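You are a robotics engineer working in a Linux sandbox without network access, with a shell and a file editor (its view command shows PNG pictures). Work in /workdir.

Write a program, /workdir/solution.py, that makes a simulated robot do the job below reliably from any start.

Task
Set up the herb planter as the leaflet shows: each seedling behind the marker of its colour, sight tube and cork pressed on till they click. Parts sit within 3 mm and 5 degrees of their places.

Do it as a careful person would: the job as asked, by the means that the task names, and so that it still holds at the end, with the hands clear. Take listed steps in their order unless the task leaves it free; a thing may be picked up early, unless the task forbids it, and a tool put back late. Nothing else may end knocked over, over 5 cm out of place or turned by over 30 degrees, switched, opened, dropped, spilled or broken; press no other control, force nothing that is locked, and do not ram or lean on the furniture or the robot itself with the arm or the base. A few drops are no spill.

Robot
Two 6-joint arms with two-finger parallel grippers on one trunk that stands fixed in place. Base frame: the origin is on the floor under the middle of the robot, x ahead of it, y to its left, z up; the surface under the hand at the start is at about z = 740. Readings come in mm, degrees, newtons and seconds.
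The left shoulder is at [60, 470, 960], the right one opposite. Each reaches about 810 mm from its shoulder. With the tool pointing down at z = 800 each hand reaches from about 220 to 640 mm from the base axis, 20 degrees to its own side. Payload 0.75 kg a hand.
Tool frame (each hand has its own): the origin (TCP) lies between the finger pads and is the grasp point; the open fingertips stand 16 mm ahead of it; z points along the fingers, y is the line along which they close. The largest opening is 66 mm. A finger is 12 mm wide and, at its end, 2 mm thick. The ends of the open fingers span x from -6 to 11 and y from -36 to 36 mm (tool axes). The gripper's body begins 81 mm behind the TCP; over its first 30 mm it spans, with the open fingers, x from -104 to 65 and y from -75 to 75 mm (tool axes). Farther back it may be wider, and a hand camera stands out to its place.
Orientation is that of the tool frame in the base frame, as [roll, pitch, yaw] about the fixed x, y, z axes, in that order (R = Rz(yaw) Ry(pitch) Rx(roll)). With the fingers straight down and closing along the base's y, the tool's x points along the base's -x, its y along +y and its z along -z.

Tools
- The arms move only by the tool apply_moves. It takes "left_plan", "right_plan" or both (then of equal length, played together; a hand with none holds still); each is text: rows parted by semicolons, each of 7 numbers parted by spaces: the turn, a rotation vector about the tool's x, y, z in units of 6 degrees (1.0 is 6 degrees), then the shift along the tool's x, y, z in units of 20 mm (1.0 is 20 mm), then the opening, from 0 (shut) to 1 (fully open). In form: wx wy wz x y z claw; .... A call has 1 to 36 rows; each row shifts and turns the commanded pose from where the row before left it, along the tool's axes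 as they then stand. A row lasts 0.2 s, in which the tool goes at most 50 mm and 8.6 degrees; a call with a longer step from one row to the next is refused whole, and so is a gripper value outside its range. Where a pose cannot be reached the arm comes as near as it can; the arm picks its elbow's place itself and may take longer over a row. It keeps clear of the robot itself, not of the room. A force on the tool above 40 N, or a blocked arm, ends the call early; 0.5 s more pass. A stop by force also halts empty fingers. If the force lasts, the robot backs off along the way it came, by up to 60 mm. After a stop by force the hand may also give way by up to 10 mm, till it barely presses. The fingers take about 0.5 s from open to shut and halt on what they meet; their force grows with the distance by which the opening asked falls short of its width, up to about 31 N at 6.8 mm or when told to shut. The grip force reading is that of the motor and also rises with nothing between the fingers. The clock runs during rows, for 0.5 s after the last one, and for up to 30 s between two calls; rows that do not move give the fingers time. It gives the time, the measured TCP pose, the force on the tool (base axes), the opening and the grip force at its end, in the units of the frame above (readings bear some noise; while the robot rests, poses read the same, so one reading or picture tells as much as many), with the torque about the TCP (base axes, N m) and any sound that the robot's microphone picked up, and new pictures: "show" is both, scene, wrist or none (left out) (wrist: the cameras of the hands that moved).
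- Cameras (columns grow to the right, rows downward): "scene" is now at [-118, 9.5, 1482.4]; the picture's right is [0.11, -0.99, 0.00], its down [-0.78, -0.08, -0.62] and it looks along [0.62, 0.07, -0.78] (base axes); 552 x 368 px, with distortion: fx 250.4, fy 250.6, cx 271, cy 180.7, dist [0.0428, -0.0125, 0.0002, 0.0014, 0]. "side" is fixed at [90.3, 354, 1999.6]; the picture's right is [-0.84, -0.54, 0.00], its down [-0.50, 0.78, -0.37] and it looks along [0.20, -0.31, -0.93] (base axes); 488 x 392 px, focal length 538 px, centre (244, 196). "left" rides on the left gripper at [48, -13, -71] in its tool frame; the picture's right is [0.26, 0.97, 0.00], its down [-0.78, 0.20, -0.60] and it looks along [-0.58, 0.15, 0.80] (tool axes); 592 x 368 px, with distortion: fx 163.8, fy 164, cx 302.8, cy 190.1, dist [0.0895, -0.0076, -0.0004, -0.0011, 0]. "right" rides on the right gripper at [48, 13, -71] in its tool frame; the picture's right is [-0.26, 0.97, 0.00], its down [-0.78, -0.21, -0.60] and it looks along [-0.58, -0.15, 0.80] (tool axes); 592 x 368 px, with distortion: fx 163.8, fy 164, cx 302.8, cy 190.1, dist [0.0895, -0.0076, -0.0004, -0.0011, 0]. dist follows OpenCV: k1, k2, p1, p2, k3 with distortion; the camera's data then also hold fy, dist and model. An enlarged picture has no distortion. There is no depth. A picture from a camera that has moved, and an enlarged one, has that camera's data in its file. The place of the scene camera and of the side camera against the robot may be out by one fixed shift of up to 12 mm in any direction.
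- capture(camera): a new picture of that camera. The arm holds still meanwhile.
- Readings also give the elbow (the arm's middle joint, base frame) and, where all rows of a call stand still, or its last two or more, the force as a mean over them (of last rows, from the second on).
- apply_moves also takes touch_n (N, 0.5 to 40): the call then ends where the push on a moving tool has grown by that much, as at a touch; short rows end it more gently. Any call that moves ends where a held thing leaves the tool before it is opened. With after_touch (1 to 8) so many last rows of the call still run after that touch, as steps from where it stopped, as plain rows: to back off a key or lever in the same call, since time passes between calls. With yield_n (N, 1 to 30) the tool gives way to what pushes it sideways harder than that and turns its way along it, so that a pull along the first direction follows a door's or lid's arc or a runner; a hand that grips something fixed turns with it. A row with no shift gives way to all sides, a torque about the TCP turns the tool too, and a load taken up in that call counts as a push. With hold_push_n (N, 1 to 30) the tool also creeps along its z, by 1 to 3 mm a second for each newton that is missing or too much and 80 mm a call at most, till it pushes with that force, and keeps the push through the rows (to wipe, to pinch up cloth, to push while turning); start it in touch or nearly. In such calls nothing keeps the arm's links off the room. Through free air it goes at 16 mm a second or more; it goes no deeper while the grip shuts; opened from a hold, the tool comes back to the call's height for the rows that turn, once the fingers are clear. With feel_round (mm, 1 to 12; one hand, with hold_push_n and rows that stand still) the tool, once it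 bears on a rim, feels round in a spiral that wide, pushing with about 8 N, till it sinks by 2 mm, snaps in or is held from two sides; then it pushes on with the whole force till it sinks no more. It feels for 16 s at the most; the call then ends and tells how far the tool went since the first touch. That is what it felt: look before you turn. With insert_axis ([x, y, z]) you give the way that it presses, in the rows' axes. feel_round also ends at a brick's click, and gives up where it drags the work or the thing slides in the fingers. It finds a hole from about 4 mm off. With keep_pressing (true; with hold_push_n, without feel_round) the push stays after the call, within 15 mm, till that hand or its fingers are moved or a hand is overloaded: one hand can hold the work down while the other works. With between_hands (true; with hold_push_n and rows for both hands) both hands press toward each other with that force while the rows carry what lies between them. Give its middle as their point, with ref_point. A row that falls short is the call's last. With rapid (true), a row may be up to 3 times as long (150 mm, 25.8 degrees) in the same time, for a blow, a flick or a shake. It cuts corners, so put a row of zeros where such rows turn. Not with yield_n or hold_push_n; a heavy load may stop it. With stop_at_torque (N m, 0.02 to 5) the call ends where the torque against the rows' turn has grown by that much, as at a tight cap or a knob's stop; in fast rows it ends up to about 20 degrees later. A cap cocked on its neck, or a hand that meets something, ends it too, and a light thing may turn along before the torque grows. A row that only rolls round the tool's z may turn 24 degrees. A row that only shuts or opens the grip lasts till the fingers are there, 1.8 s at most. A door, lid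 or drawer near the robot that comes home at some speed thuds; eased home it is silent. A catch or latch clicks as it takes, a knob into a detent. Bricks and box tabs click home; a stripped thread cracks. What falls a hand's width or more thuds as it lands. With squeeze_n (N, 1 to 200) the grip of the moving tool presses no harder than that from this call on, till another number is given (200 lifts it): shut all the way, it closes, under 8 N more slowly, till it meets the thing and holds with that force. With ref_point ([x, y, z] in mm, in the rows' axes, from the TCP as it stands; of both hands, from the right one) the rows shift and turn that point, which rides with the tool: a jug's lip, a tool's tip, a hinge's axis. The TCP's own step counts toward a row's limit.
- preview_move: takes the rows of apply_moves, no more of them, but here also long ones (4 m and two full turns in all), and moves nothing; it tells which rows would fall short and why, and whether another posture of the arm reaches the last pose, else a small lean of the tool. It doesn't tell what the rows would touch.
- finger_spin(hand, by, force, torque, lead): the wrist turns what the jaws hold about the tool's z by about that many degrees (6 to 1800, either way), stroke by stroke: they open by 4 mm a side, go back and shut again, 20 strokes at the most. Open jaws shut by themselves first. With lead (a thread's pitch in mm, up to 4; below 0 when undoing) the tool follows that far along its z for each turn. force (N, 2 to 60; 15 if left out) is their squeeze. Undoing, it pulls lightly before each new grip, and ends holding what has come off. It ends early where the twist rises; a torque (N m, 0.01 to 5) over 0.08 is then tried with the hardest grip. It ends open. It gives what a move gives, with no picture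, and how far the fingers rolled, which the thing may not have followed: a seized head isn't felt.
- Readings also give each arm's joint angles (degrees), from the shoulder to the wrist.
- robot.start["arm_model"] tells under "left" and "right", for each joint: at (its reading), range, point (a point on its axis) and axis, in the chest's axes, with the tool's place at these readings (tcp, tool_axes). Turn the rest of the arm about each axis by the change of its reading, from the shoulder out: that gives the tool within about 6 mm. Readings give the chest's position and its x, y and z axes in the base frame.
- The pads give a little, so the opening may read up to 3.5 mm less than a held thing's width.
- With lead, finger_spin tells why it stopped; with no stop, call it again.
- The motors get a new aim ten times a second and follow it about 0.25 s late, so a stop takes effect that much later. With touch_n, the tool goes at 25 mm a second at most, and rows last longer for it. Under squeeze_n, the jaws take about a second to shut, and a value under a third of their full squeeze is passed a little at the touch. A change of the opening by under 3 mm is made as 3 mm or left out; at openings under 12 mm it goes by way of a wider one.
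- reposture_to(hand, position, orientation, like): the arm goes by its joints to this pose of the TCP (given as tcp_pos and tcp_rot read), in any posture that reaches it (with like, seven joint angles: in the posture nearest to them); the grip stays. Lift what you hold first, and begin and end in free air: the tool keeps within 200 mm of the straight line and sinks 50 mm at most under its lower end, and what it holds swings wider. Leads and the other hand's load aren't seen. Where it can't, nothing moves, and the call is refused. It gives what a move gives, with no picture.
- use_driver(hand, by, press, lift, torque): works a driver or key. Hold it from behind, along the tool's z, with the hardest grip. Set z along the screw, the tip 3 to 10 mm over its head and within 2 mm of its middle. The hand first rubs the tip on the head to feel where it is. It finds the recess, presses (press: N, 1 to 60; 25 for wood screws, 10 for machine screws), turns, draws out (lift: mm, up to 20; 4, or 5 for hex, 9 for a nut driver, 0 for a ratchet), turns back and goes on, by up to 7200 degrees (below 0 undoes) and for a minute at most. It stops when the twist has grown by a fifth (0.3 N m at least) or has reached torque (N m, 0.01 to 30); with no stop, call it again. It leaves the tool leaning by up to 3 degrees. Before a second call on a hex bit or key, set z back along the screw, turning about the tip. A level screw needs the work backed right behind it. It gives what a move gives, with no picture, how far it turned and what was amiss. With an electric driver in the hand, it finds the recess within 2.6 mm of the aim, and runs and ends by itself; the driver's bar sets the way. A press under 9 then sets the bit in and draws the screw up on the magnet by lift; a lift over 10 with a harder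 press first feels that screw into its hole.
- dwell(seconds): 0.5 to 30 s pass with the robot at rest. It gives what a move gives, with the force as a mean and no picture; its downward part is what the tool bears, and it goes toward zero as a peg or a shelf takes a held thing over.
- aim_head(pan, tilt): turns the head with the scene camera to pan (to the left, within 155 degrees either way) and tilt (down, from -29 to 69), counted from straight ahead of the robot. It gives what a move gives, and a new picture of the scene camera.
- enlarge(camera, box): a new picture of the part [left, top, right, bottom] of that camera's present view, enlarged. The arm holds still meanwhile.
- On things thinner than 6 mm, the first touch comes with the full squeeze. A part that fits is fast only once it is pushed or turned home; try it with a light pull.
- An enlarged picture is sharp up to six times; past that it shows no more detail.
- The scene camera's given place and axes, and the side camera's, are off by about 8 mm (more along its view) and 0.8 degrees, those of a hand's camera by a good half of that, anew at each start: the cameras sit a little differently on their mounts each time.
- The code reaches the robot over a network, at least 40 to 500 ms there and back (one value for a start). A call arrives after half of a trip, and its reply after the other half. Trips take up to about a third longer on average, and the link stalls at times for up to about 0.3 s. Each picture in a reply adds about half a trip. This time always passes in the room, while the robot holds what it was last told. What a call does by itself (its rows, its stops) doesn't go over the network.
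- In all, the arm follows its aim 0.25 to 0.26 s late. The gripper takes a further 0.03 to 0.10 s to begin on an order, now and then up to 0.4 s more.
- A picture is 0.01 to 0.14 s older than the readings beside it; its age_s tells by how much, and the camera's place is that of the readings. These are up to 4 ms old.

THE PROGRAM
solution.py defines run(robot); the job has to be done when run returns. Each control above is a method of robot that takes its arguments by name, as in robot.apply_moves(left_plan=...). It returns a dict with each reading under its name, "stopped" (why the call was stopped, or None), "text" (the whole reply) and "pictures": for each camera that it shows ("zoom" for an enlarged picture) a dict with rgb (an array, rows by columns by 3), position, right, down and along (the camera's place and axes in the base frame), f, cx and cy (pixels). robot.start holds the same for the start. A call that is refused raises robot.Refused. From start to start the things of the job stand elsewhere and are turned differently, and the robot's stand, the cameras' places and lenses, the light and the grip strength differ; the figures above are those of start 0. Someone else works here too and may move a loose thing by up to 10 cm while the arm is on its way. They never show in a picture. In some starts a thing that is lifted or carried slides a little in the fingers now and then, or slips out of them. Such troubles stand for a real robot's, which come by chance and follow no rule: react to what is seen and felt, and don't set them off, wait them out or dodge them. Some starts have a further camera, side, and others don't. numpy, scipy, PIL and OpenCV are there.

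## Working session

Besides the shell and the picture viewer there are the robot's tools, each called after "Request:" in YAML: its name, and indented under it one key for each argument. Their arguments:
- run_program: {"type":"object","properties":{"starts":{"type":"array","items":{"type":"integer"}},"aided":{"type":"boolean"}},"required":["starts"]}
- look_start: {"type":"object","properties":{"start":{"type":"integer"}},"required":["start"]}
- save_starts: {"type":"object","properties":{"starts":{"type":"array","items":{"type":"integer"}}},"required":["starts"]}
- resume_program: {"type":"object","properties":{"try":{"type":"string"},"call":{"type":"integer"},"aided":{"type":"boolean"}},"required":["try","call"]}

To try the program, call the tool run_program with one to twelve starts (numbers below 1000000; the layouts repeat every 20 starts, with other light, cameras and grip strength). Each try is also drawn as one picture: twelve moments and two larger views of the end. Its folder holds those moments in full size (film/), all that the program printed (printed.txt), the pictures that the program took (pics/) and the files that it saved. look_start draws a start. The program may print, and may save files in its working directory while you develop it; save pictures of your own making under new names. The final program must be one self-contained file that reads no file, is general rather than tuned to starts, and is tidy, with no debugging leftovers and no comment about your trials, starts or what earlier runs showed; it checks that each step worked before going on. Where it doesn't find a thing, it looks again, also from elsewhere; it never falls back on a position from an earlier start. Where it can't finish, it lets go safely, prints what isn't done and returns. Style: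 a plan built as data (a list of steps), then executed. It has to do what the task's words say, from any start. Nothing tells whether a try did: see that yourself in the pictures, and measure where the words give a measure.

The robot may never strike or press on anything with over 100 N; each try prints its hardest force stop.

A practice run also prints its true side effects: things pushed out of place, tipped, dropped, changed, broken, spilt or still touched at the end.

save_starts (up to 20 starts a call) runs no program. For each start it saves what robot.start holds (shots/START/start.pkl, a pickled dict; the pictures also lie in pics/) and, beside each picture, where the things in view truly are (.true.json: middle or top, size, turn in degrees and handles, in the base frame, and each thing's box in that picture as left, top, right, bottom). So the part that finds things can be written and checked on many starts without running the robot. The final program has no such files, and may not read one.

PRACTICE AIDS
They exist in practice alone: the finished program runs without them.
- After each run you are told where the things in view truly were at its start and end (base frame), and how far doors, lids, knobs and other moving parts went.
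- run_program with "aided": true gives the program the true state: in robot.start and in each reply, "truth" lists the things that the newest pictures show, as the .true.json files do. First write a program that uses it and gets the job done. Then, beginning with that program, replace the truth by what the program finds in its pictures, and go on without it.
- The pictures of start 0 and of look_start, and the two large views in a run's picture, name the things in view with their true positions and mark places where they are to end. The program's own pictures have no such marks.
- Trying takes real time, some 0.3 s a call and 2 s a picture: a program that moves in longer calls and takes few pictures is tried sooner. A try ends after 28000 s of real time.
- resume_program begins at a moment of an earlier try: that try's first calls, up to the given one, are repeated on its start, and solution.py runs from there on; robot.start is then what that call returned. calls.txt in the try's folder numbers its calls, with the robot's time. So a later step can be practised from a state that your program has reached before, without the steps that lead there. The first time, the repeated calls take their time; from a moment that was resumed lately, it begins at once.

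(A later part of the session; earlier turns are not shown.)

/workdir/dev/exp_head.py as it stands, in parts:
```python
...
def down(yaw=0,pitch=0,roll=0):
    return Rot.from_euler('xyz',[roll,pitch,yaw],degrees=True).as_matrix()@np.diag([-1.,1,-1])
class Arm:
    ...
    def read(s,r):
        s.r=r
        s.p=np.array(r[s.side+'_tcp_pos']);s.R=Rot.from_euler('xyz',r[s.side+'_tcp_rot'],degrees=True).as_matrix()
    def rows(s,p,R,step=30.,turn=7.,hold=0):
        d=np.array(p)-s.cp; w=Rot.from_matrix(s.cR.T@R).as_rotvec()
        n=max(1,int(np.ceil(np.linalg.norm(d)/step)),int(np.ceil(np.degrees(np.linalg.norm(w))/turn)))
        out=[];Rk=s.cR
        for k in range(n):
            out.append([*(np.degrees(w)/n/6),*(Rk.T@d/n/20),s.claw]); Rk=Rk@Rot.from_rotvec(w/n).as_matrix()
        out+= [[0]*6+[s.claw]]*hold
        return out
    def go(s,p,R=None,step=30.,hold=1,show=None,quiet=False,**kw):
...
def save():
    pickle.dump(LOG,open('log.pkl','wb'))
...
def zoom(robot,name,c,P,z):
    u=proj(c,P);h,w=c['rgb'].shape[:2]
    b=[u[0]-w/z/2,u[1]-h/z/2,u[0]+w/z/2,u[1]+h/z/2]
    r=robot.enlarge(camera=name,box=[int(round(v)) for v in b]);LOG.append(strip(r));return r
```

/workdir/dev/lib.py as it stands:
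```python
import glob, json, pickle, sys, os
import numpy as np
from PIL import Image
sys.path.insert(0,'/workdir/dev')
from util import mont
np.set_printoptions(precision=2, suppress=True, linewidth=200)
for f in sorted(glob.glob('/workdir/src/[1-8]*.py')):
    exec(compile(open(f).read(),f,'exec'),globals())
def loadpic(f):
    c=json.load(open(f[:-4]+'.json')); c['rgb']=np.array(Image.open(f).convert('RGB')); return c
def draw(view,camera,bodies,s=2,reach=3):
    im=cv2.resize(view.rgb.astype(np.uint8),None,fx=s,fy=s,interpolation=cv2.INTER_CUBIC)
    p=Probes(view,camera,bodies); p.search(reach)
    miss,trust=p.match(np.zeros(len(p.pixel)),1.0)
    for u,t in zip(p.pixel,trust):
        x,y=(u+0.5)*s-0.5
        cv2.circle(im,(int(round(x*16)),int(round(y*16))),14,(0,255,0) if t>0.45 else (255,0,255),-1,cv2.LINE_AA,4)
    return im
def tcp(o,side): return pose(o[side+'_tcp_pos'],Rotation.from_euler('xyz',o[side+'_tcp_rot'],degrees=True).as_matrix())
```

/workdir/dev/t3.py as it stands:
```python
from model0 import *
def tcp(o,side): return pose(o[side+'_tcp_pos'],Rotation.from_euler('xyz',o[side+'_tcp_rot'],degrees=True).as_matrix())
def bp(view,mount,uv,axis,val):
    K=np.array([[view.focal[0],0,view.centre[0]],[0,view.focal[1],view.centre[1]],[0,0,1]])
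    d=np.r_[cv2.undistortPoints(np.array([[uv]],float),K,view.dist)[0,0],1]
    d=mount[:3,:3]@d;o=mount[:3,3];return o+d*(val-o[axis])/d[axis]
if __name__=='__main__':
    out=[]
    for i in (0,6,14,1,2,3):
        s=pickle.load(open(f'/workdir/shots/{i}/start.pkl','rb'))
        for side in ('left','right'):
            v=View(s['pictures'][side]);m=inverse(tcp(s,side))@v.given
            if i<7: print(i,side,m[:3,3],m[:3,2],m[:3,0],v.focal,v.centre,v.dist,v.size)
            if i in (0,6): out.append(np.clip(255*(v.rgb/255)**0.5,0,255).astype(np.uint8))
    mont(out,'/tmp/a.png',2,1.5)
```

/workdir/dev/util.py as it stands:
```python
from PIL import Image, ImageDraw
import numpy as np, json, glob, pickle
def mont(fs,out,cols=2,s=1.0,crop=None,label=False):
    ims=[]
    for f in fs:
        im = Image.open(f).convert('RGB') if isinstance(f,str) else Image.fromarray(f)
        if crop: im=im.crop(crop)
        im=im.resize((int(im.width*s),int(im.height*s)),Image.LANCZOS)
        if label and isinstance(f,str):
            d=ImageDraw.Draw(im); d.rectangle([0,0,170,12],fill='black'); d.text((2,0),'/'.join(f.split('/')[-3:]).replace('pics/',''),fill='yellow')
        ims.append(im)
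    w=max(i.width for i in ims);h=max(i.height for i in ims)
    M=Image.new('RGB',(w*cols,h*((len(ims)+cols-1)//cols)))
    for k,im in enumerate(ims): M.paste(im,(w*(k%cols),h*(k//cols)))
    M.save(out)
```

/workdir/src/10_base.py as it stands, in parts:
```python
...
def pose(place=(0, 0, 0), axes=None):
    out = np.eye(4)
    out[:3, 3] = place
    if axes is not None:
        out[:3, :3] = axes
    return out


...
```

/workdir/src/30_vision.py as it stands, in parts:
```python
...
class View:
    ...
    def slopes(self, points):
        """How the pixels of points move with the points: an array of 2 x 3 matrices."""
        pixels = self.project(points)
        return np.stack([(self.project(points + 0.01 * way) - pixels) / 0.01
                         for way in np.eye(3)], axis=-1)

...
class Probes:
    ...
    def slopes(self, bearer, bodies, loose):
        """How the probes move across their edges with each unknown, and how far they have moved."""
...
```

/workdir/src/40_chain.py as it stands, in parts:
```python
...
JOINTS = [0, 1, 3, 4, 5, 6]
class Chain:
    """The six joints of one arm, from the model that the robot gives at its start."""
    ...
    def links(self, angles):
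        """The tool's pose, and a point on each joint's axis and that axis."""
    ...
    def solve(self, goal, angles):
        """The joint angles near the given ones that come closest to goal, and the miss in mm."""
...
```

View /workdir/start0/pics/000_scene.png

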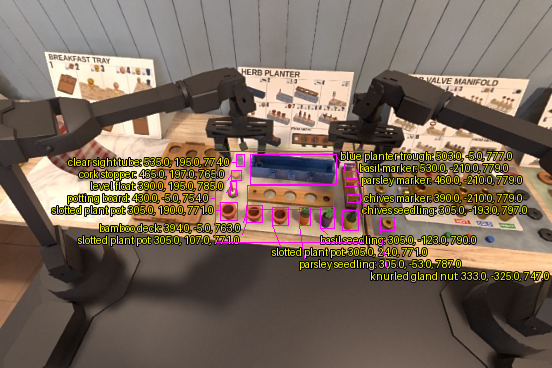

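```bash
cd /workdir; ls runs/004_start0/pics runs/005_start0/pics; cat dev/t5.py dev/t7.py dev/t6.py; cat shots/0/pics/*scene.true.json | head -c 3000; ls shots/0 shots/0/pics
```

```text
runs/004_start0/pics:
000_left.json
000_left.png
000_right.json
000_right.png
000_scene.json
000_scene.png
000_side.json
000_side.png
004_scene.json
004_scene.png
005_zoom.json
005_zoom.png
006_zoom.json
006_zoom.png
007_zoom.json
007_zoom.png
008_zoom.json
008_zoom.png
009_zoom.json
009_zoom.png
010_zoom.json
010_zoom.png
011_zoom.json
011_zoom.png
012_zoom.json
012_zoom.png
013_zoom.json
013_zoom.png
014_zoom.json
014_zoom.png
015_zoom.json
015_zoom.png
016_zoom.json
016_zoom.png
017_zoom.json
017_zoom.png
018_scene.json
018_scene.png
020_zoom.json
020_zoom.png
023_zoom.json
023_zoom.png
025_zoom.json
025_zoom.png
028_zoom.json
028_zoom.png

runs/005_start0/pics:
000_left.json
000_left.png
000_right.json
000_right.png
000_scene.json
000_scene.png
000_side.json
000_side.png
004_left.json
004_left.png
005_left.json
005_left.png
007_left.json
007_left.png
008_left.json
008_left.png
009_zoom.json
009_zoom.png
010_left.json
010_left.png
012_left.json
012_left.png
013_left.json
013_left.png
015_left.json
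015_left.png
016_zoom.json
016_zoom.png
017_left.json
017_left.png
018_left.json
018_left.png
020_left.json
020_left.png
021_left.json
021_left.png
022_zoom.json
022_zoom.png
023_left.json
023_left.png
025_left.json
025_left.png
026_left.json
026_left.png
028_left.json
028_left.png
029_zoom.json
029_zoom.png
030_left.json
030_left.png
031_left.json
031_left.png
033_left.json
033_left.png
034_left.json
034_left.png
036_zoom.json
036_zoom.png
037_left.json
037_left.png
038_left.json
038_left.png
041_right.json
041_right.png
043_right.json
043_right.png
044_right.json
044_right.png
045_right.json
045_right.png
047_zoom.json
047_zoom.png
048_right.json
048_right.png
049_right.json
049_right.png
051_right.json
051_right.png
052_right.json
052_right.png
054_zoom.json
054_zoom.png
055_right.json
055_right.png
056_right.json
056_right.png
057_right.json
057_right.png
059_right.json
059_right.png
060_zoom.json
060_zoom.png
061_right.json
061_right.png
062_right.json
062_right.png
064_right.json
064_right.png
065_right.json
065_right.png
067_zoom.json
067_zoom.png
068_right.json
068_right.png
069_right.json
069_right.png
071_right.json
071_right.png
072_right.json
072_right.png
073_zoom.json
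073_zoom.png
074_right.json
074_right.png
076_right.json
076_right.png
from t3 import *
from scipy.optimize import least_squares
from scipy.ndimage import gaussian_filter
# finger silhouettes: bundle adjustment over many cameras
cams=[]
for st in (0,6,14):
    L=pickle.load(open(f'../runs/006_start{st}/log.pkl','rb'))
    L=[o for o in L[1:] if 'left' in o['pictures']]
    for side in ('left','right'):
        fs=sorted(glob.glob(f'../runs/006_start{st}/pics/*{side}.png'))[1:]
        vs=[(View(loadpic(f)),o[side+'_finger_gap']) for f,o in zip(fs,L)][:3]
        cams.append((side,inverse(tcp(L[0],side))@vs[0][0].given,vs))
for i in range(1,20):
    if i in(6,14): continue
    s=pickle.load(open(f'/workdir/shots/{i}/start.pkl','rb'))
    for side in ('left','right'):
        v=View(s['pictures'][side]);cams.append((side,inverse(tcp(s,side))@v.given,[(v,s[side+'_finger_gap'])]))
X=np.array([-6,0.,-10,4,4,2,16,14,6.]) # bx,by,bx2,by2,ax,at,cx,cy, ax_in
def pts(X,gap):
    bx,by,bx2,by2,ax,at,cx,cy,axi=X
    out=[];tan=[];sg=[]
    for s in (1,-1):
        for a,b,t,o in (((bx,by,16),(bx2,by2,-50),np.linspace(0.05,0.9,24),1),((ax,at,16),(cx,cy,-20),np.linspace(0.06,0.75,14),-1),((bx,by,16),(ax,by,16),np.linspace(0.2,0.8,5),-1)):
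            a=(np.array(a)+[0,gap/2,0])*[1,s,1];b=(np.array(b)+[0,gap/2,0])*[1,s,1]
            out.append(a+t[:,None]*(b-a));tan.append(np.tile(unit(b-a),(len(t),1)));sg+= [o*s]*len(t)
    return np.vstack(out),np.vstack(tan),np.array(sg)
def pix(v,m,X,gap):
    P,T,sg=pts(X,gap);u=v.project(carry(inverse(m),P));d=unit(v.project(carry(inverse(m),P+0.05*T))-u)
    n=d[:,::-1]*(1,-1)
    c=v.project(carry(inverse(m),np.c_[0*P[:,0]+3,np.sign(P[:,1])*(gap/2+3),0*P[:,0]-5]))
    return u,n*np.sign(((u-c)*n).sum(1))[:,None]
def bright(v): return cv2.GaussianBlur(np.log(v.rgb.max(axis=2)+12),(0,0),0.8)
def coarse(m,vs,X,w):
    g=np.stack(np.meshgrid(np.arange(-12,12.1,1),np.arange(-12,12.1,1),np.arange(-15,15.1,1.5)),-1).reshape(-1,3)
    sc=0
    for v,gap in vs[:1]:
        P,_,_=pts(X,gap);u,n=pix(v,m,X,gap)
        U=v.project(carry(inverse(m),P)[None]-(g@m[:3,:3])[:,None])
        b=bright(v);sc=sc+np.clip(v.sample(U+w*n,b)-v.sample(U-w*n,b),-0.3,0.7).mean(1)
    k=sc.argmax();return np.r_[g[k],0,0,0],sc[k]
def measure(v,m,X,gap,reach):
    u,n=pix(v,m,X,gap);run=np.arange(-reach,reach+0.01,0.25)
    I=v.sample(u[:,None]+run[:,None]*n[:,None],cv2.GaussianBlur(v.rgb.max(axis=2),(0,0),0.8))
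    d=(I[:,4:]-I[:,:-4])*np.exp(-0.5*(run[2:-2]/reach)**2);k=d.argmax(1)
    w=np.clip(d.max(1)/15,0,1)*(I[np.arange(len(k)),np.maximum(k-6,0)]<90)
    return u+run[2:-2][k][:,None]*n,n,w
if __name__=='__main__':
  for outer in range(2):
    C=[];
    for side,m,vs in cams:
        c,sc=coarse(m,vs,X,4 if outer<2 else 2.5);C.append(c)
    C=np.array(C)
    for reach in (12,8,5,3,3):
        M=[[measure(v,nudged(m,c),X,gap,reach) for v,gap in vs] for (side,m,vs),c in zip(cams,C)]
        def res(i,X,c):
            side,m,vs=cams[i]
            return np.concatenate([((pix(v,nudged(m,c),X,gap)[0]-u)*n).sum(1)*w for (v,gap),(u,n,w) in zip(vs,M[i])])
        for it in range(3):
            N=9+6*len(cams);H=np.zeros((N,N));g=np.zeros(N);rr=[]
            for i in range(len(cams)):
                r=res(i,X,C[i]);rr.append(r);J=np.zeros((len(r),N))
                for k in range(9): J[:,k]=(res(i,X+0.01*np.eye(9)[k],C[i])-r)/0.01
                for k in range(6): J[:,9+6*i+k]=(res(i,X,C[i]+0.01*np.eye(6)[k])-r)/0.01
                w=1/(1+(r/(reach/6))**2)/1.0
                H+=J.T@(J*w[:,None]);g-=J.T@(r*w)
            pr=np.r_[np.full(9,1e-3),np.tile([1/25,1/25,1/25,4,4,4],len(cams))];H+=np.diag(pr);g[9:]-=pr[9:]*C.ravel()
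            H[0,0]+=1e4;g[0]+=1e4*(-6-X[0])
            d=np.linalg.solve(H,g);X=X+d[:9];C=C+d[9:].reshape(-1,6)
    print(X,np.median(np.abs(np.concatenate(rr))),C.mean(0),C.std(0))
  print(C[:12]);print(np.round([np.percentile(np.abs(r),80) for r in rr],1))
  pickle.dump((X,C),open('finger.pkl','wb'))
  out=[]
  for i in (0,2,3,4,6,7):
    side,m,vs=cams[i];v,gap=vs[0];im=np.clip(255*(v.rgb/255)**0.5,0,255).astype(np.uint8)
    for u in pix(v,nudged(m,C[i]),X,gap)[0]: cv2.circle(im,(int(u[0]*16),int(u[1]*16)),14,(0,255,0),-1,cv2.LINE_AA,4)
    out.append(im[100:,120:480])
  mont(out,'/tmp/a.png',3,1.4)
from model0 import *
data=pickle.load(open('poses.pkl','rb'))
for st in (0,6,14):
    s=pickle.load(open(f'../shots/{st}/start.pkl','rb'))
    for side in('left','right'):
        C=Chain(s,side);d=[x for x in data if x['st']==st and x['side']==side and x['sup']>0.7]
        E=np.array([step_between(x['T'],x['T2']) for x in d]);print(st,side,'mean',E.mean(0),'sd',E.std(0))
        for mode in range(4):
            A=[];pr=[]
            for x in d:
                T,J=C.slopes(x['q']);R=T[:3,:3];cols=[J];pr=[3]*6
                if mode>=1: cols+=[np.block([[R,0*R],[0*R,R]])];pr+=[3,3,3,2,2,2]
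                if mode>=2:
                    a=T[:3,3]-C.shoulder;K=np.array([np.radians(np.cross(e,a)) for e in np.eye(3)]).T
                    cols+=[np.block([[np.eye(3),K],[0*R,np.eye(3)]])];pr+=[4,4,4,1,1,1]
                if mode>=3:
                    cols+=[J*(x['q']-np.array([50,35,70,0,60,0]))/50];pr+=[1]*6
                A.append(np.hstack(cols))
            w=np.tile([1/.4]*3+[1/.12]*3,len(d));A=np.vstack(A);b=E.ravel()
            p=np.linalg.solve(A.T@(A*w[:,None]**2)+np.diag(1/np.array(pr)**2.),A.T@(b*w**2))
            print('  ',mode,(b-A@p).reshape(-1,6).std(0),p if mode in(0,2) else '')
from model0 import *
import time
S=build(D)
data=[]
for st,dx,dy in ((0,0,0),(6,100,50),(14,0,-100)):
    d=f'../runs/005_start{st}'
    L=pickle.load(open(d+'/log.pkl','rb'));B=bodies(S,dx,dy)
    for side in ('left','right'):
        fs=sorted(glob.glob(d+f'/pics/*{side}.png'));os_=[o for o in L if side in o['pictures']]
        assert len(fs)==len(os_)
        v=View(loadpic(fs[0]));g=inverse(tcp(os_[0],side))@v.given;v.mount=g
        m,q=find_mount(v,66);print(st,side,'mount',step_between(g,m),q)
        for f,o in list(zip(fs,os_))[1:]:
            v=View(loadpic(f),m);T=tcp(o,side);t=time.time()
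            T2,sp=fit([v],T,[6,6,6,3,3,3],B+[finger_masks(66)],(30,10,5,3))
            sup=sum(b.support*b.seen for b in B)/sum(b.seen for b in B)
            qq=np.array(o[side+'_joint angles'])[JOINTS]
            if st==0 or sup<0.6: print(qq,step_between(T,T2),'%.2f %d %.2f %.1fs'%(sup,sum(b.seen for b in B),sp[:3].max(),time.time()-t))
            data.append(dict(st=st,side=side,f=f,o=o,T=T,T2=T2,m=m,sup=sup,sp=sp,q=qq,dx=dx,dy=dy))
pickle.dump(data,open('poses.pkl','wb'))
{"time_s": 0.0, "things": [{"name": "level float", "centre": [390.0, 195.0, 785.0], "size": [20.0, 20.0, 66.0], "yaw": -90.0, "tilt": 0, "foot_top_z": [752.0, 818.0], "box": [230, 181, 236, 195]}, {"name": "bamboo deck", "centre": [394.0, -5.0, 763.0], "size": [290.0, 60.0, 23.0], "yaw": -90.0, "tilt": 0, "foot_top_z": [752.0, 775.0], "box": [247, 185, 333, 209]}, {"name": "slotted plant pot", "centre": [305.0, 190.0, 771.0], "size": [52.0, 52.0, 38.0], "yaw": -90.0, "tilt": 0, "foot_top_z": [752.0, 790.0], "box": [220, 202, 237, 220]}, {"name": "basil seedling", "centre": [305.0, -123.0, 790.0], "size": [33.0, 33.0, 77.0], "yaw": -90.0, "tilt": 0, "foot_top_z": [752.0, 829.0], "box": [320, 207, 334, 228]}, {"name": "basil marker", "centre": [530.0, -210.0, 779.0], "size": [36.0, 4.0, 54.0], "yaw": -90.0, "tilt": 0, "foot_top_z": [752.0, 806.0], "box": [344, 163, 355, 171]}, {"name": "slotted plant pot", "centre": [305.0, 107.0, 771.0], "size": [52.0, 52.0, 38.0], "yaw": -90.0, "tilt": 0, "foot_top_z": [752.0, 790.0], "box": [246, 205, 262, 222]}, {"name": "chives seedling", "centre": [305.0, -193.0, 797.0], "size": [33.0, 33.0, 90.0], "yaw": -90.0, "tilt": 0, "foot_top_z": [752.0, 842.0], "box": [342, 210, 358, 230]}, {"name": "chives marker", "centre": [390.0, -210.0, 779.0], "size": [36.0, 4.0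, 54.0], "yaw": -90.0, "tilt": 0, "foot_top_z": [752.0, 806.0], "box": [347, 194, 360, 202]}, {"name": "slotted plant pot", "centre": [305.0, 24.0, 771.0], "size": [52.0, 52.0, 38.0], "yaw": -90.0, "tilt": 0, "foot_top_z": [752.0, 790.0], "box": [272, 207, 288, 225]}, {"name": "parsley seedling", "centre": [305.0, -53.0, 787.0], "size": [33.0, 33.0, 70.0], "yaw": -90.0, "tilt": 0, "foot_top_z": [752.0, 822.0], "box": [299, 207, 310, 225]}, {"name": "parsley marker", "centre": [460.0, -210.0, 779.0], "size": [36.0, 4.0, 54.0], "yaw": -90.0, "tilt": 0, "foot_top_z": [752.0, 806.0], "box": [345, 178, 357, 186]}, {"name": "clear sight tube", "centre": [535.0, 195.0, 774.0], "size": [26.0, 26.0, 45.0], "yaw": -90.0, "tilt": 0, "foot_top_z": [752.0, 797.0], "box": [236, 154, 244, 166]}, {"name": "cork stopper", "centre": [465.0, 197.0, 765.0], "size": [32.0, 32.0, 26.0], "yaw": -90.0, "tilt": 0, "foot_top_z": [752.0, 778.0], "box": [231, 170, 241, 180]}, {"name": "potting board", "centre": [430.0, -5.0, 754.0], "size": [470.0, 340.0, 28.0], "yaw": -90.0, "tilt": 0, "foot_top_z": [740.0, 768.0], "box": [215, 151, 363, 242]}, {"name": "blue planter trough", "centre": [503.0, -5.0, 777.0], "size": [304.0, 88.0, 51.0], "yaw": -90.0, "tilt": 0, "foot_top_z": [752.0, 803.0], "box": [250, 154, 336, 184]}, {"name": "knurled gland nut", "centre": [333.0, -325.0, 747.0], "size": [38.0, 38.0, 15.0], "yaw": -90.0, "tilt": 0, "foot_top_z": [740.0, 755.0], "box": [380, 217, 394, 230]}]}shots/0:
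pics
start.pkl

shots/0/pics:
000_left.json
000_left.png
000_left.true.json
000_right.json
000_right.png
000_right.true.json
000_scene.json
000_scene.png
000_scene.true.json
000_side.json
000_side.png
000_side.true.json
```

```bash
cd /workdir/dev; python -c "
from util import *
d='../runs/004_start0/pics/'
mont([d+'%03d_zoom.png'%i for i in (5,6,7,8,9,10)],'/tmp/a.png',2,1.3,label=True)
d='../runs/005_start0/pics/'
mont([d+n+'.png' for n in ('004_left','008_left','015_left','021_left','045_right','052_right')],'/tmp/b.png',2,1.3,label=True)
"
```

```text
(no output)
```

View /tmp/a.png

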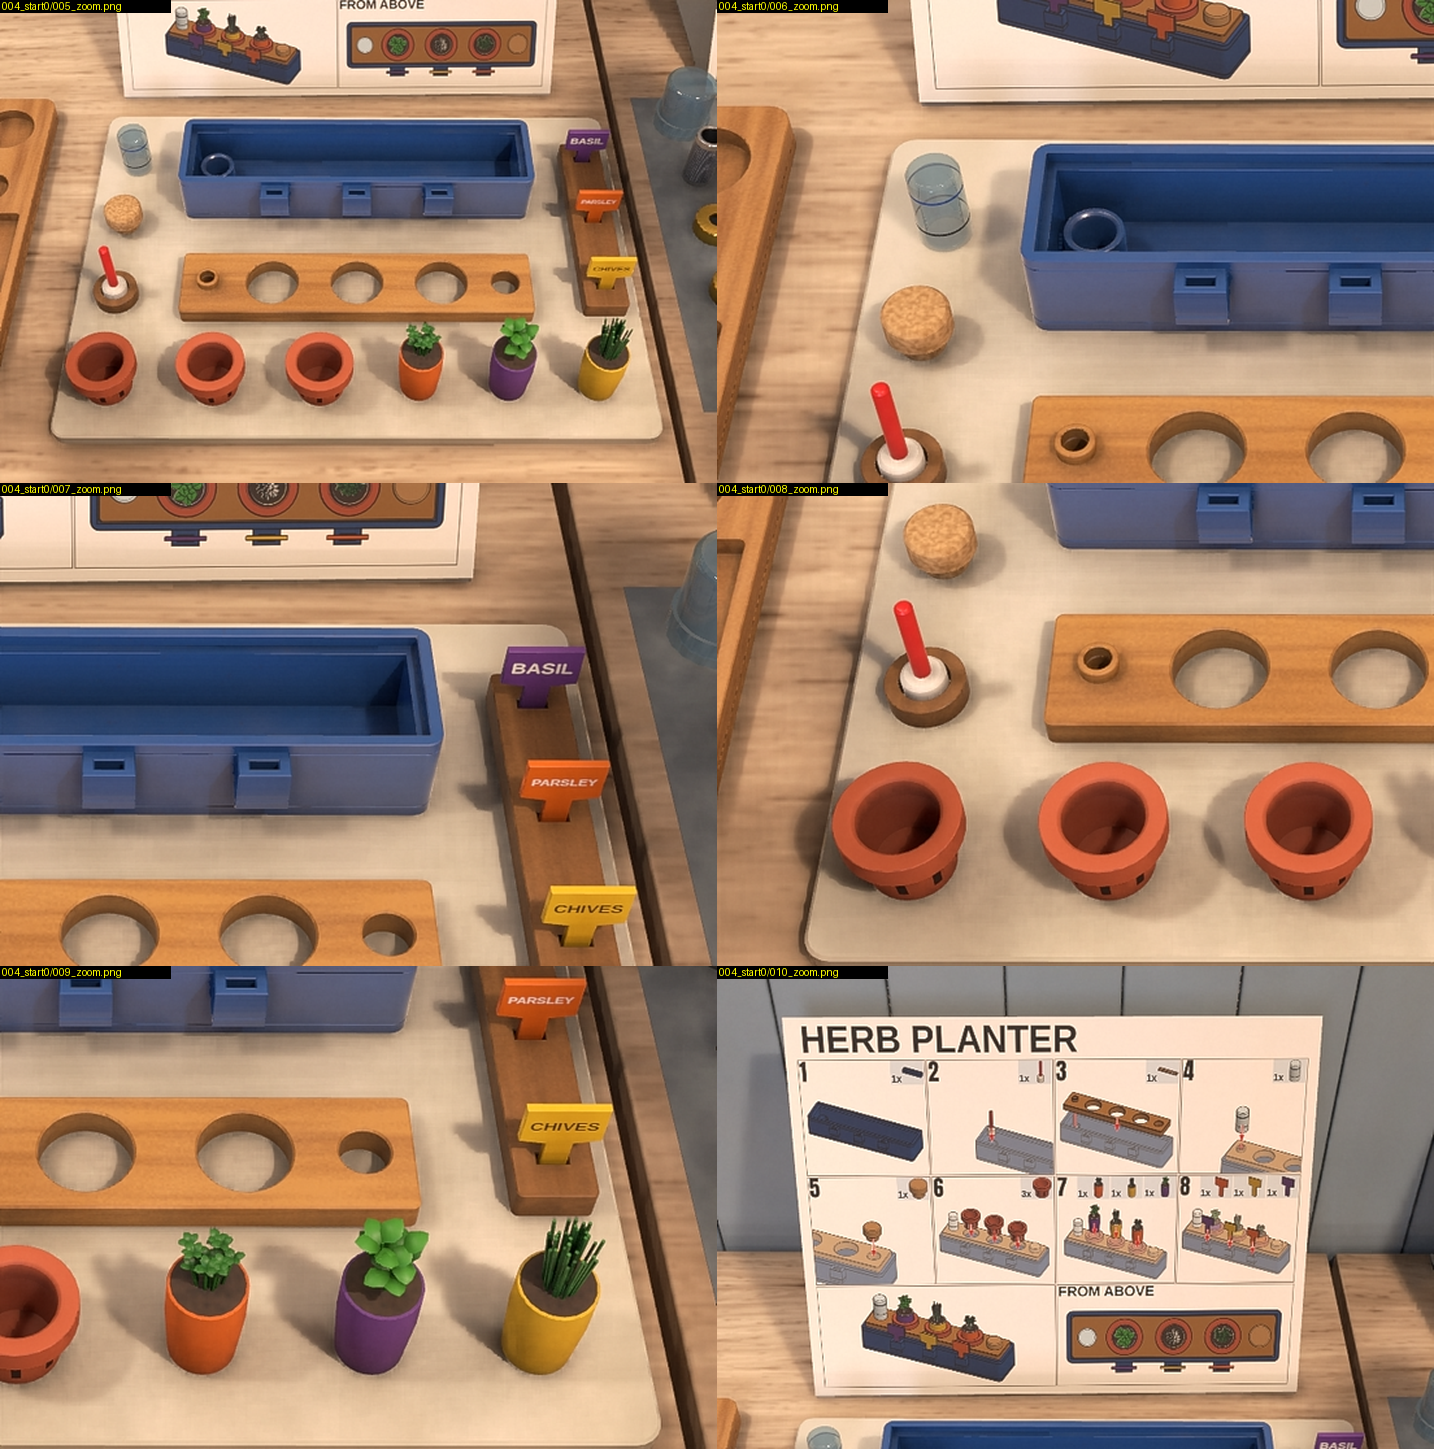

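View /tmp/b.png

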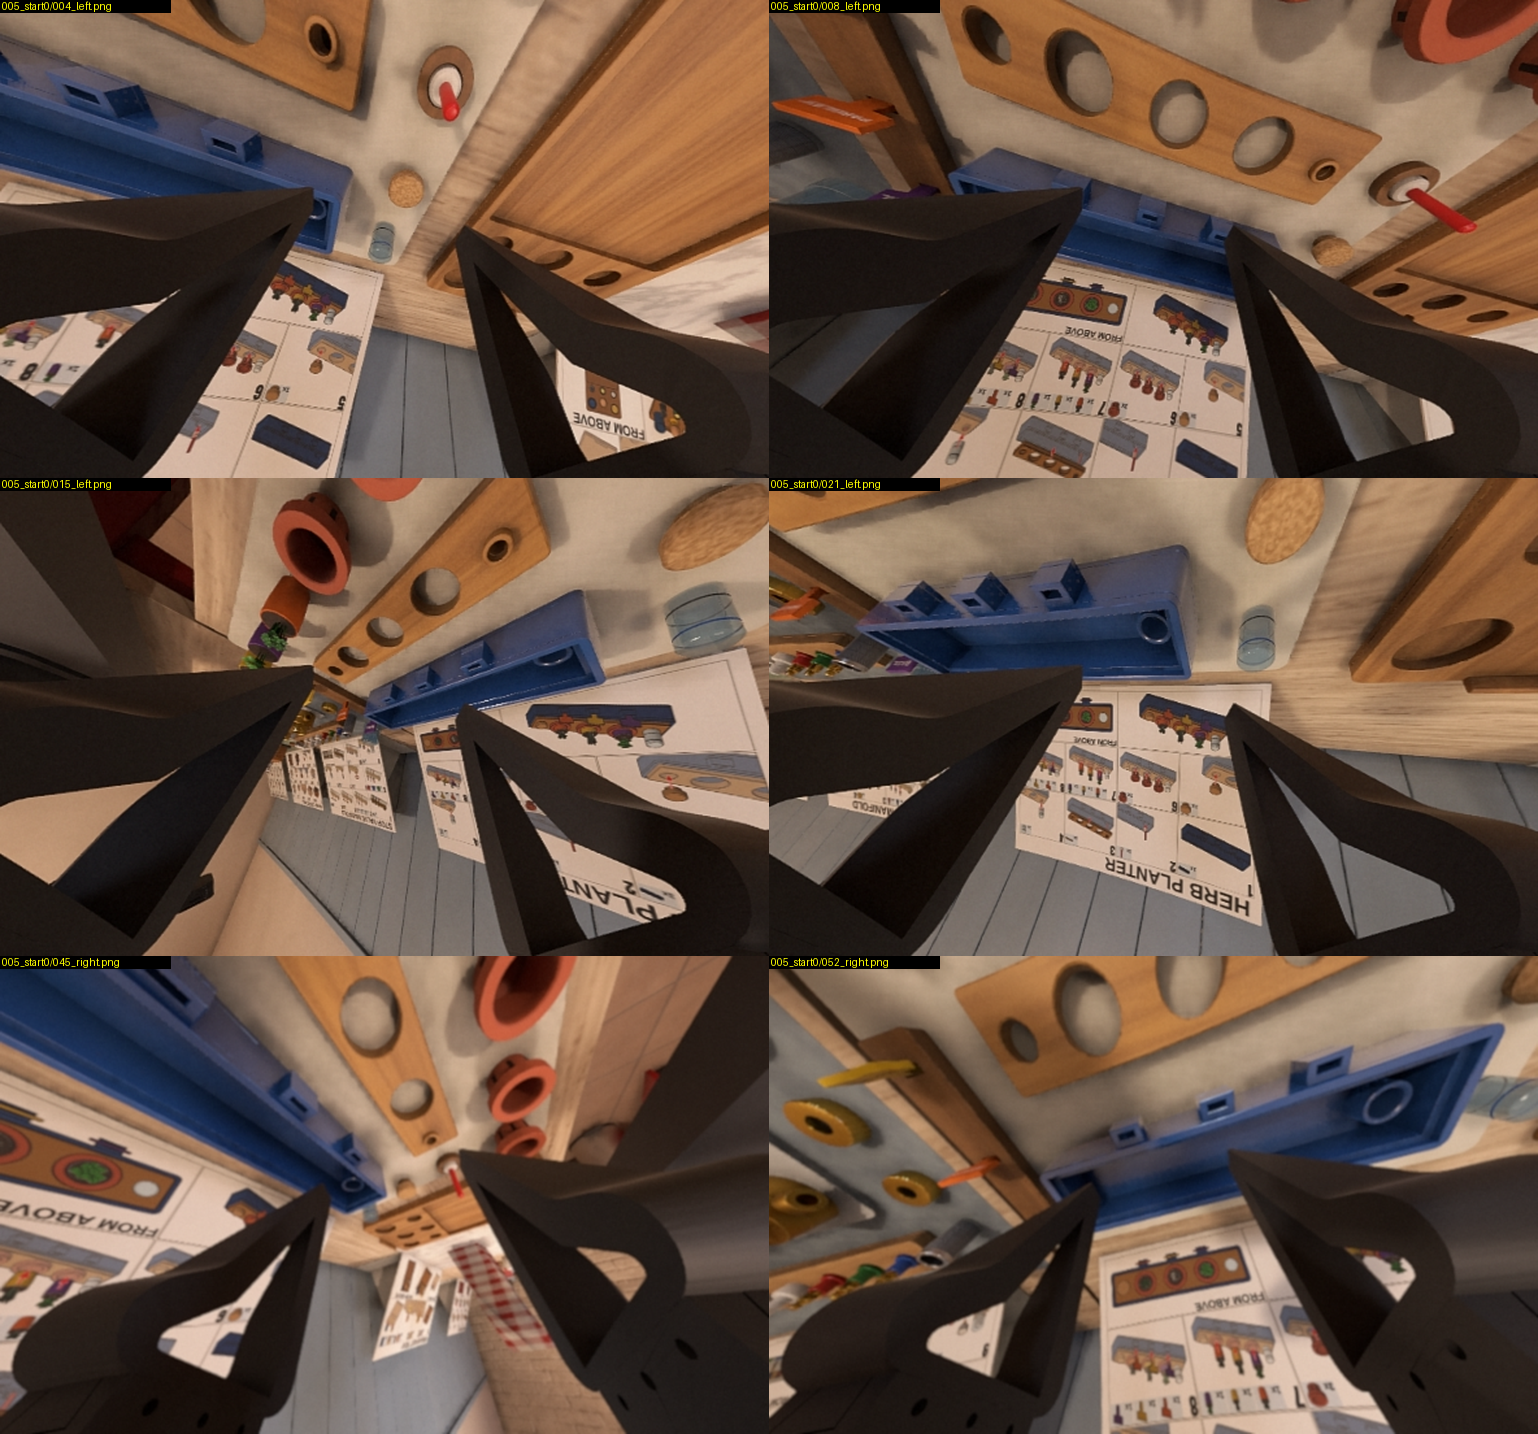

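```bash
cd /workdir/dev; cat > t9.py <<'EOF'
from lib import *
for st in (0,6,14):
    s=pickle.load(open(f'../shots/{st}/start.pkl','rb'))
    L=pickle.load(open(f'../runs/005_start{st}/log.pkl','rb'))
    for side in('left','right'):
        C=Chain(s,side);rows=[];qp=None
        for o in L:
            if o.get('cmd') is None or o['cmd'][0]!=side: continue
            q0=np.array(o[side+'_joint angles'])[JOINTS]
            q,m=C.solve(tcp(o,side),q0); c,m2=C.solve(pose(o['cmd'][1],o['cmd'][2]),q)
            T,J=C.slopes(q)
            F=np.array(o[side+'_contact_force']);M=np.array(o[side+'_torque'])
            tau=J[:3].T@F*57.2958/1000+J[3:].T@M
            if qp is not None and m2<0.1 and q[2]>20: rows.append(np.r_[q-qp,c-q,tau,q])
            if st==0 and side=='left' and qp is not None: print(q-qp,c-q,tau)
            qp=q
        R=np.array(rows)
        print(st,side,len(R))
        for j in range(6):
            d=R[:,j];e=R[:,6+j];t=R[:,12+j]
            A=np.c_[t,np.ones(len(t))];p=np.linalg.lstsq(A,e,rcond=None)[0]
            print('  j',j,'plus %.2f+-%.2f minus %.2f+-%.2f'%(e[d>.3].mean(),e[d>.3].std(),e[d<-.3].mean(),e[d<-.3].std()),'kp %.0f off %.2f res %.2f'%(-57.3/p[0],p[1],(e-A@p).std()))
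EOF
python t9.py 2>&1 | cut -c1-170
```

```text
[ 26.16  41.46 -23.46  -9.96 -26.76  31.26] [-0.09  0.65 -0.12 -0.6  -0.59  0.14] [-0.17 -0.18  0.95  0.01  0.8   0.  ]
[ -5.21  -6.02  13.    36.54 -21.51 -96.22] [-0.21 -0.67  0.23  0.05 -0.05 -0.28] [-0.06  0.46 -0.47 -0.03 -0.44 -0.04]
[ 13.32  31.97 -65.34 -26.55  51.25  46.35] [-0.07  0.55 -1.12 -0.12  0.7   0.18] [0.13 0.92 1.77 0.1  1.4  0.02]
[ 7.03  2.73  0.37 -9.87 -3.56 60.7 ] [ 0.01  0.3  -0.08  0.01 -0.28  0.24] [-0.45  0.89  1.87  0.01  1.55  0.03]
[-12.73 -35.17  56.48  -9.15 -28.8   -3.42] [ 0.08 -1.03  0.55 -0.55 -0.26  0.01] [ 0.56  0.33 -1.28  0.05 -0.9  -0.  ]
[  8.9   17.85 -29.37  30.03   2.16 -81.76] [ 0.06  0.42 -0.47 -0.01  0.11 -0.04] [-0.13  0.51  1.56 -0.17  0.95 -0.03]
[-11.31  -0.66   1.91 -11.57   4.45  28.74] [ 0.1  -0.93  0.01 -0.39 -0.34  0.18] [ 0.07  0.56 -0.5   0.09 -0.58  0.05]
[  6.89 -23.    41.06  19.08 -31.49 -31.53] [-0.03 -0.95  0.69  0.55 -0.49 -0.78] [-0.27 -0.21 -1.64 -0.   -0.78 -0.05]
[  1.58  14.79 -25.04 -31.65  15.5   56.45] [ 0.19  0.42 -0.25 -0.09 -0.18  0.14] [-0.12 -0.3   0.6   0.07  0.49  0.03]
[ -5.94  16.79 -27.07  31.46   5.87 -60.68] [ 0.    0.1   0.04  0.08 -0.49  0.02] [ 0.15 -0.36  0.02  0.03  0.21  0.  ]
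[-13.74 -14.22  27.56  -0.16  -4.    -6.07] [ 0.14 -1.33  0.62 -0.75 -0.46  0.49] [-0.05  0.17 -1.5   0.12 -1.04  0.  ]
[  9.01  -5.73  13.63 -28.02 -18.18  55.85] [ 0.13 -0.82  0.24 -1.14 -0.3   1.34] [-0.03  0.39 -0.55 -0.07 -0.38 -0.04]
[ 22.57  42.09 -82.86 -19.71  55.95  46.78] [-0.05 -1.62  3.78 -0.15 -2.07  1.11] [-1.1  -0.4   0.26 -0.34  0.85  0.03]
[-20.75 -17.05  34.87  23.32  -7.66 -19.26] [-0.02 -1.94  0.91  0.1   0.04 -0.24] [ 0.6  -0.1  -1.9   0.11 -1.84 -0.04]
[  7.28   6.36 -15.44  10.09  -1.91 -56.89] [ 0.17 -0.33  1.01 -0.25 -0.79 -0.07] [ 0.04  0.54  1.36 -0.06  1.24 -0.02]
[ 12.29 -30.92  59.18 -33.23 -20.7   90.87] [ 0.12 -1.15  0.78 -0.42 -0.23  0.85] [ 0.3   0.59 -1.22 -0.1  -1.11 -0.  ]
[-15.72  -0.99  -5.    17.74   5.97 -26.27] [ 0.15 -0.15 -0.31 -0.16  0.09  0.15] [0.23 0.41 0.93 0.13 0.41 0.01]
[  0.33  -4.17   6.69  14.01  -9.51 -59.49] [-0.07 -0.98  0.57  0.04 -0.53 -0.01] [-0.18  0.44 -1.04 -0.06 -0.8   0.  ]
[  8.15  19.57 -29.19 -29.47  10.21  73.72] [ 0.14  0.13  0.2  -0.68 -0.06  0.52] [-0.88  0.66  1.67  0.12  1.06  0.04]
[ -4.21  -2.94   3.64  30.21   3.82 -82.55] [-0.13  0.02  0.09  0.06 -0.36  0.08] [-0.33  0.47  1.45 -0.16  0.91 -0.01]
[ 13.36   1.45  -0.28 -34.86  -1.79  93.81] [ 0.06  0.42 -0.26 -0.33  0.09  0.03] [-0.57  0.15  1.39  0.15  0.99  0.  ]
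[-17.29  -5.15   9.86   6.4   -9.56 -17.47] [ 0.07 -1.21  0.25 -0.29 -0.04  0.2 ] [ 0.86  0.29 -1.41 -0.01 -1.08 -0.02]
[-29.83 -48.76  34.43  25.64  30.35 -43.09] [ 0.1  -0.62  0.3  -0.61  0.4   0.39] [ 0.13  0.06 -1.24  0.11 -0.93  0.02]
0 left 22
  j 0 plus 0.05+-0.10 minus 0.03+-0.11 kp -2426 off 0.04 res 0.11
  j 1 plus 0.30+-0.28 minus -0.91+-0.48 kp -274 off -0.48 res 0.72
  j 2 plus 0.40+-0.30 minus -0.13+-0.57 kp 232 off 0.19 res 0.37
  j 3 plus -0.04+-0.28 minus -0.43+-0.32 kp 76 off -0.23 res 0.36
  j 4 plus -0.01+-0.36 minus -0.30+-0.25 kp -2669 off -0.18 res 0.33
  j 5 plus 0.40+-0.41 minus -0.01+-0.30 kp -14 off 0.17 res 0.39
0 right 23
  j 0 plus 0.02+-0.13 minus -0.02+-0.18 kp -1046 off 0.00 res 0.16
  j 1 plus 0.06+-0.53 minus -1.12+-0.39 kp -357 off -0.62 res 0.74
  j 2 plus 0.49+-0.22 minus 0.07+-1.09 kp 396 off 0.31 res 0.77
  j 3 plus -0.02+-0.24 minus -0.34+-0.29 kp 154 off -0.19 res 0.31
  j 4 plus -0.06+-0.66 minus -0.22+-0.37 kp 849 off -0.16 res 0.49
  j 5 plus 0.13+-0.33 minus -0.19+-0.21 kp -19 off -0.05 res 0.30
6 left 23
  j 0 plus -0.01+-0.10 minus -0.10+-0.13 kp 377 off -0.07 res 0.11
  j 1 plus -0.36+-0.79 minus -1.09+-0.87 kp -149 off -0.94 res 0.88
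  j 2 plus 0.75+-0.75 minus 0.69+-1.44 kp 399 off 0.78 res 1.14
  j 3 plus 0.17+-0.32 minus -0.27+-0.30 kp 81 off -0.05 res 0.37
  j 4 plus -0.47+-0.80 minus -0.54+-0.47 kp 1598 off -0.49 res 0.66
  j 5 plus 0.15+-0.31 minus -0.37+-0.25 kp -11 off -0.13 res 0.36
6 right 23
  j 0 plus -0.01+-0.08 minus 0.01+-0.13 kp 1145 off -0.02 res 0.12
  j 1 plus 0.26+-0.22 minus -0.80+-0.72 kp 371 off -0.23 res 0.75
  j 2 plus 0.30+-0.28 minus -0.23+-0.39 kp 301 off 0.10 res 0.34
  j 3 plus -0.03+-0.25 minus -0.26+-0.25 kp 105 off -0.15 res 0.26
  j 4 plus -0.04+-0.28 minus -0.26+-0.23 kp -10389 off -0.13 res 0.28
  j 5 plus 0.15+-0.20 minus -0.15+-0.26 kp -44 off -0.01 res 0.27
14 left 23
  j 0 plus 0.09+-0.06 minus 0.01+-0.16 kp 637 off 0.04 res 0.12
  j 1 plus 0.06+-0.63 minus -0.86+-0.57 kp -680 off -0.45 res 0.75
  j 2 plus 0.39+-0.44 minus 0.06+-0.69 kp 355 off 0.26 res 0.55
  j 3 plus -0.23+-0.31 minus -0.33+-0.25 kp 79 off -0.27 res 0.28
  j 4 plus -0.04+-0.40 minus -0.06+-0.27 kp -6730 off -0.05 res 0.33
  j 5 plus 0.18+-0.21 minus -0.08+-0.31 kp -45 off 0.04 res 0.30
14 right 23
  j 0 plus 0.03+-0.10 minus -0.16+-0.15 kp 479 off -0.06 res 0.15
  j 1 plus 0.41+-0.14 minus -0.63+-0.49 kp -80 off -0.25 res 0.60
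  j 2 plus 0.19+-0.43 minus -0.32+-0.20 kp 242 off 0.01 res 0.28
  j 3 plus 0.28+-0.22 minus -0.10+-0.32 kp 86 off 0.05 res 0.33
  j 4 plus 0.09+-0.19 minus -0.22+-0.17 kp 2854 off -0.05 res 0.26
  j 5 plus 0.11+-0.31 minus -0.37+-0.25 kp -17 off -0.13 res 0.35
```

```bash
cd /workdir; cat > dev/exp1.py <<'EOF'
def run(robot):
    L=Arm(robot,'left');R=Arm(robot,'right')
    L.go([300,400,1020],down(0),quiet=True);R.go([300,-400,1020],down(0),quiet=True)
    r=robot.aim_head(pan=0,tilt=52);c=r['pictures']['scene']
    T={t['name']:np.array(t['centre']) for t in r['truth']['things']} if isinstance(r['truth'],dict) else {t['name']:np.array(t['centre']) for t in r['truth']}
    B=T['bamboo deck']+[36,0,-11]
    zoom(robot,'scene',c,B+[-10,0,20],3.0)
    for d in ((60,110),(60,-110),(-70,120),(-70,-120)): zoom(robot,'scene',c,B+[*d,20],5.5)
    C=Chain(robot.start,'left')
    def q():
        q0=np.array(L.r['left_joint angles'])[JOINTS];return C.solve(pose(L.p,L.R),q0)[0]
    P=B+[0,130,170]
    L.go(P,down(-42,-25),hold=2)
    cj=C.solve(pose(L.cp,L.cR),q())[0];qp=q()
    np.set_printoptions(precision=2)
    for d,hold in [(3,1),(0,2),(.3,1),(.3,1),(-.3,1),(-.3,1),(-.3,1),(-.3,1),(-.3,1),(-.3,1),(-3,1),(-.2,1),(.3,0),(.3,0),(.3,0),(.3,0),(.3,0),(.3,0),(0,5)]:
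        cj=cj+d*np.array([1,1,1,1,1,1]);Tt=C.links(cj)[0]
        r=L.go(Tt[:3,3],Tt[:3,:3],hold=hold,quiet=True);qq=q()
        print(d,'dq',qq-qp,'c-q',cj-qq,r['left_contact_force'],r['left_torque']);qp=qq
    print(robot.preview_move(left_plan='0 0 0 0 0 1 1')['text'])
    L.claw=0
    P=B+[-10,110,45]*np.array([1,1,1])
    P=B+[15,60,60]
    L.go(P+[0,0,60],down(-45,-25));L.go(P,hold=2)
    r=L.go(P-[0,0,70],step=5,touch_n=5);print(r['text'])
    for k in range(2):
        r=robot.apply_moves(left_plan='0 0 0 0 0 0 0;0 0 0 0 0 0 0');L.read(r);print('still',L.p,r['left_contact_force'],r.get('left_mean force'),r['left_torque'])
    Rc=L.cR
    def rel(d,n=2,**kw):
        v=Rc.T@np.array(d,float)/20/n
        r=robot.apply_moves(left_plan=';'.join(['0 0 0 %.4f %.4f %.4f 0'%tuple(v)]*n+['0 0 0 0 0 0 0']*2),**kw);L.read(r)
        print('rel',d,L.p,r['left_tcp_rot'],r['left_contact_force'],r['left_torque'],r['stopped'],r['t']);return r
    for k in range(4): rel([0,0,-6])
    for k in range(7): rel([0,0,6])
    ax=[float(v) for v in Rc.T@[0,0,-1]]
    try:
        r=robot.apply_moves(left_plan=';'.join(['0 0 0 0 0 0 0']*15),hold_push_n=15,insert_axis=ax);L.read(r);print(r['text'])
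    except robot.Refused as e: print('refused',e)
    rel([0,0,0]);rel([0,0,40])
    r=robot.apply_moves(left_plan=';'.join(['0 0 0 0 0 0 0']*3));rel([0,0,-20])
    try:
        r=robot.apply_moves(left_plan=';'.join(['0 0 0 0 0 0 0']*5),hold_push_n=20,insert_axis=ax,feel_round=2);L.read(r);print(r['text'])
    except robot.Refused as e: print('refused',e)
    rel([0,0,0]);rel([0,0,40]);rel([0,0,60])
    save()
EOF
cat src/10_base.py src/40_chain.py dev/exp_head.py dev/exp1.py > solution.py
```

```text
(no output)
```

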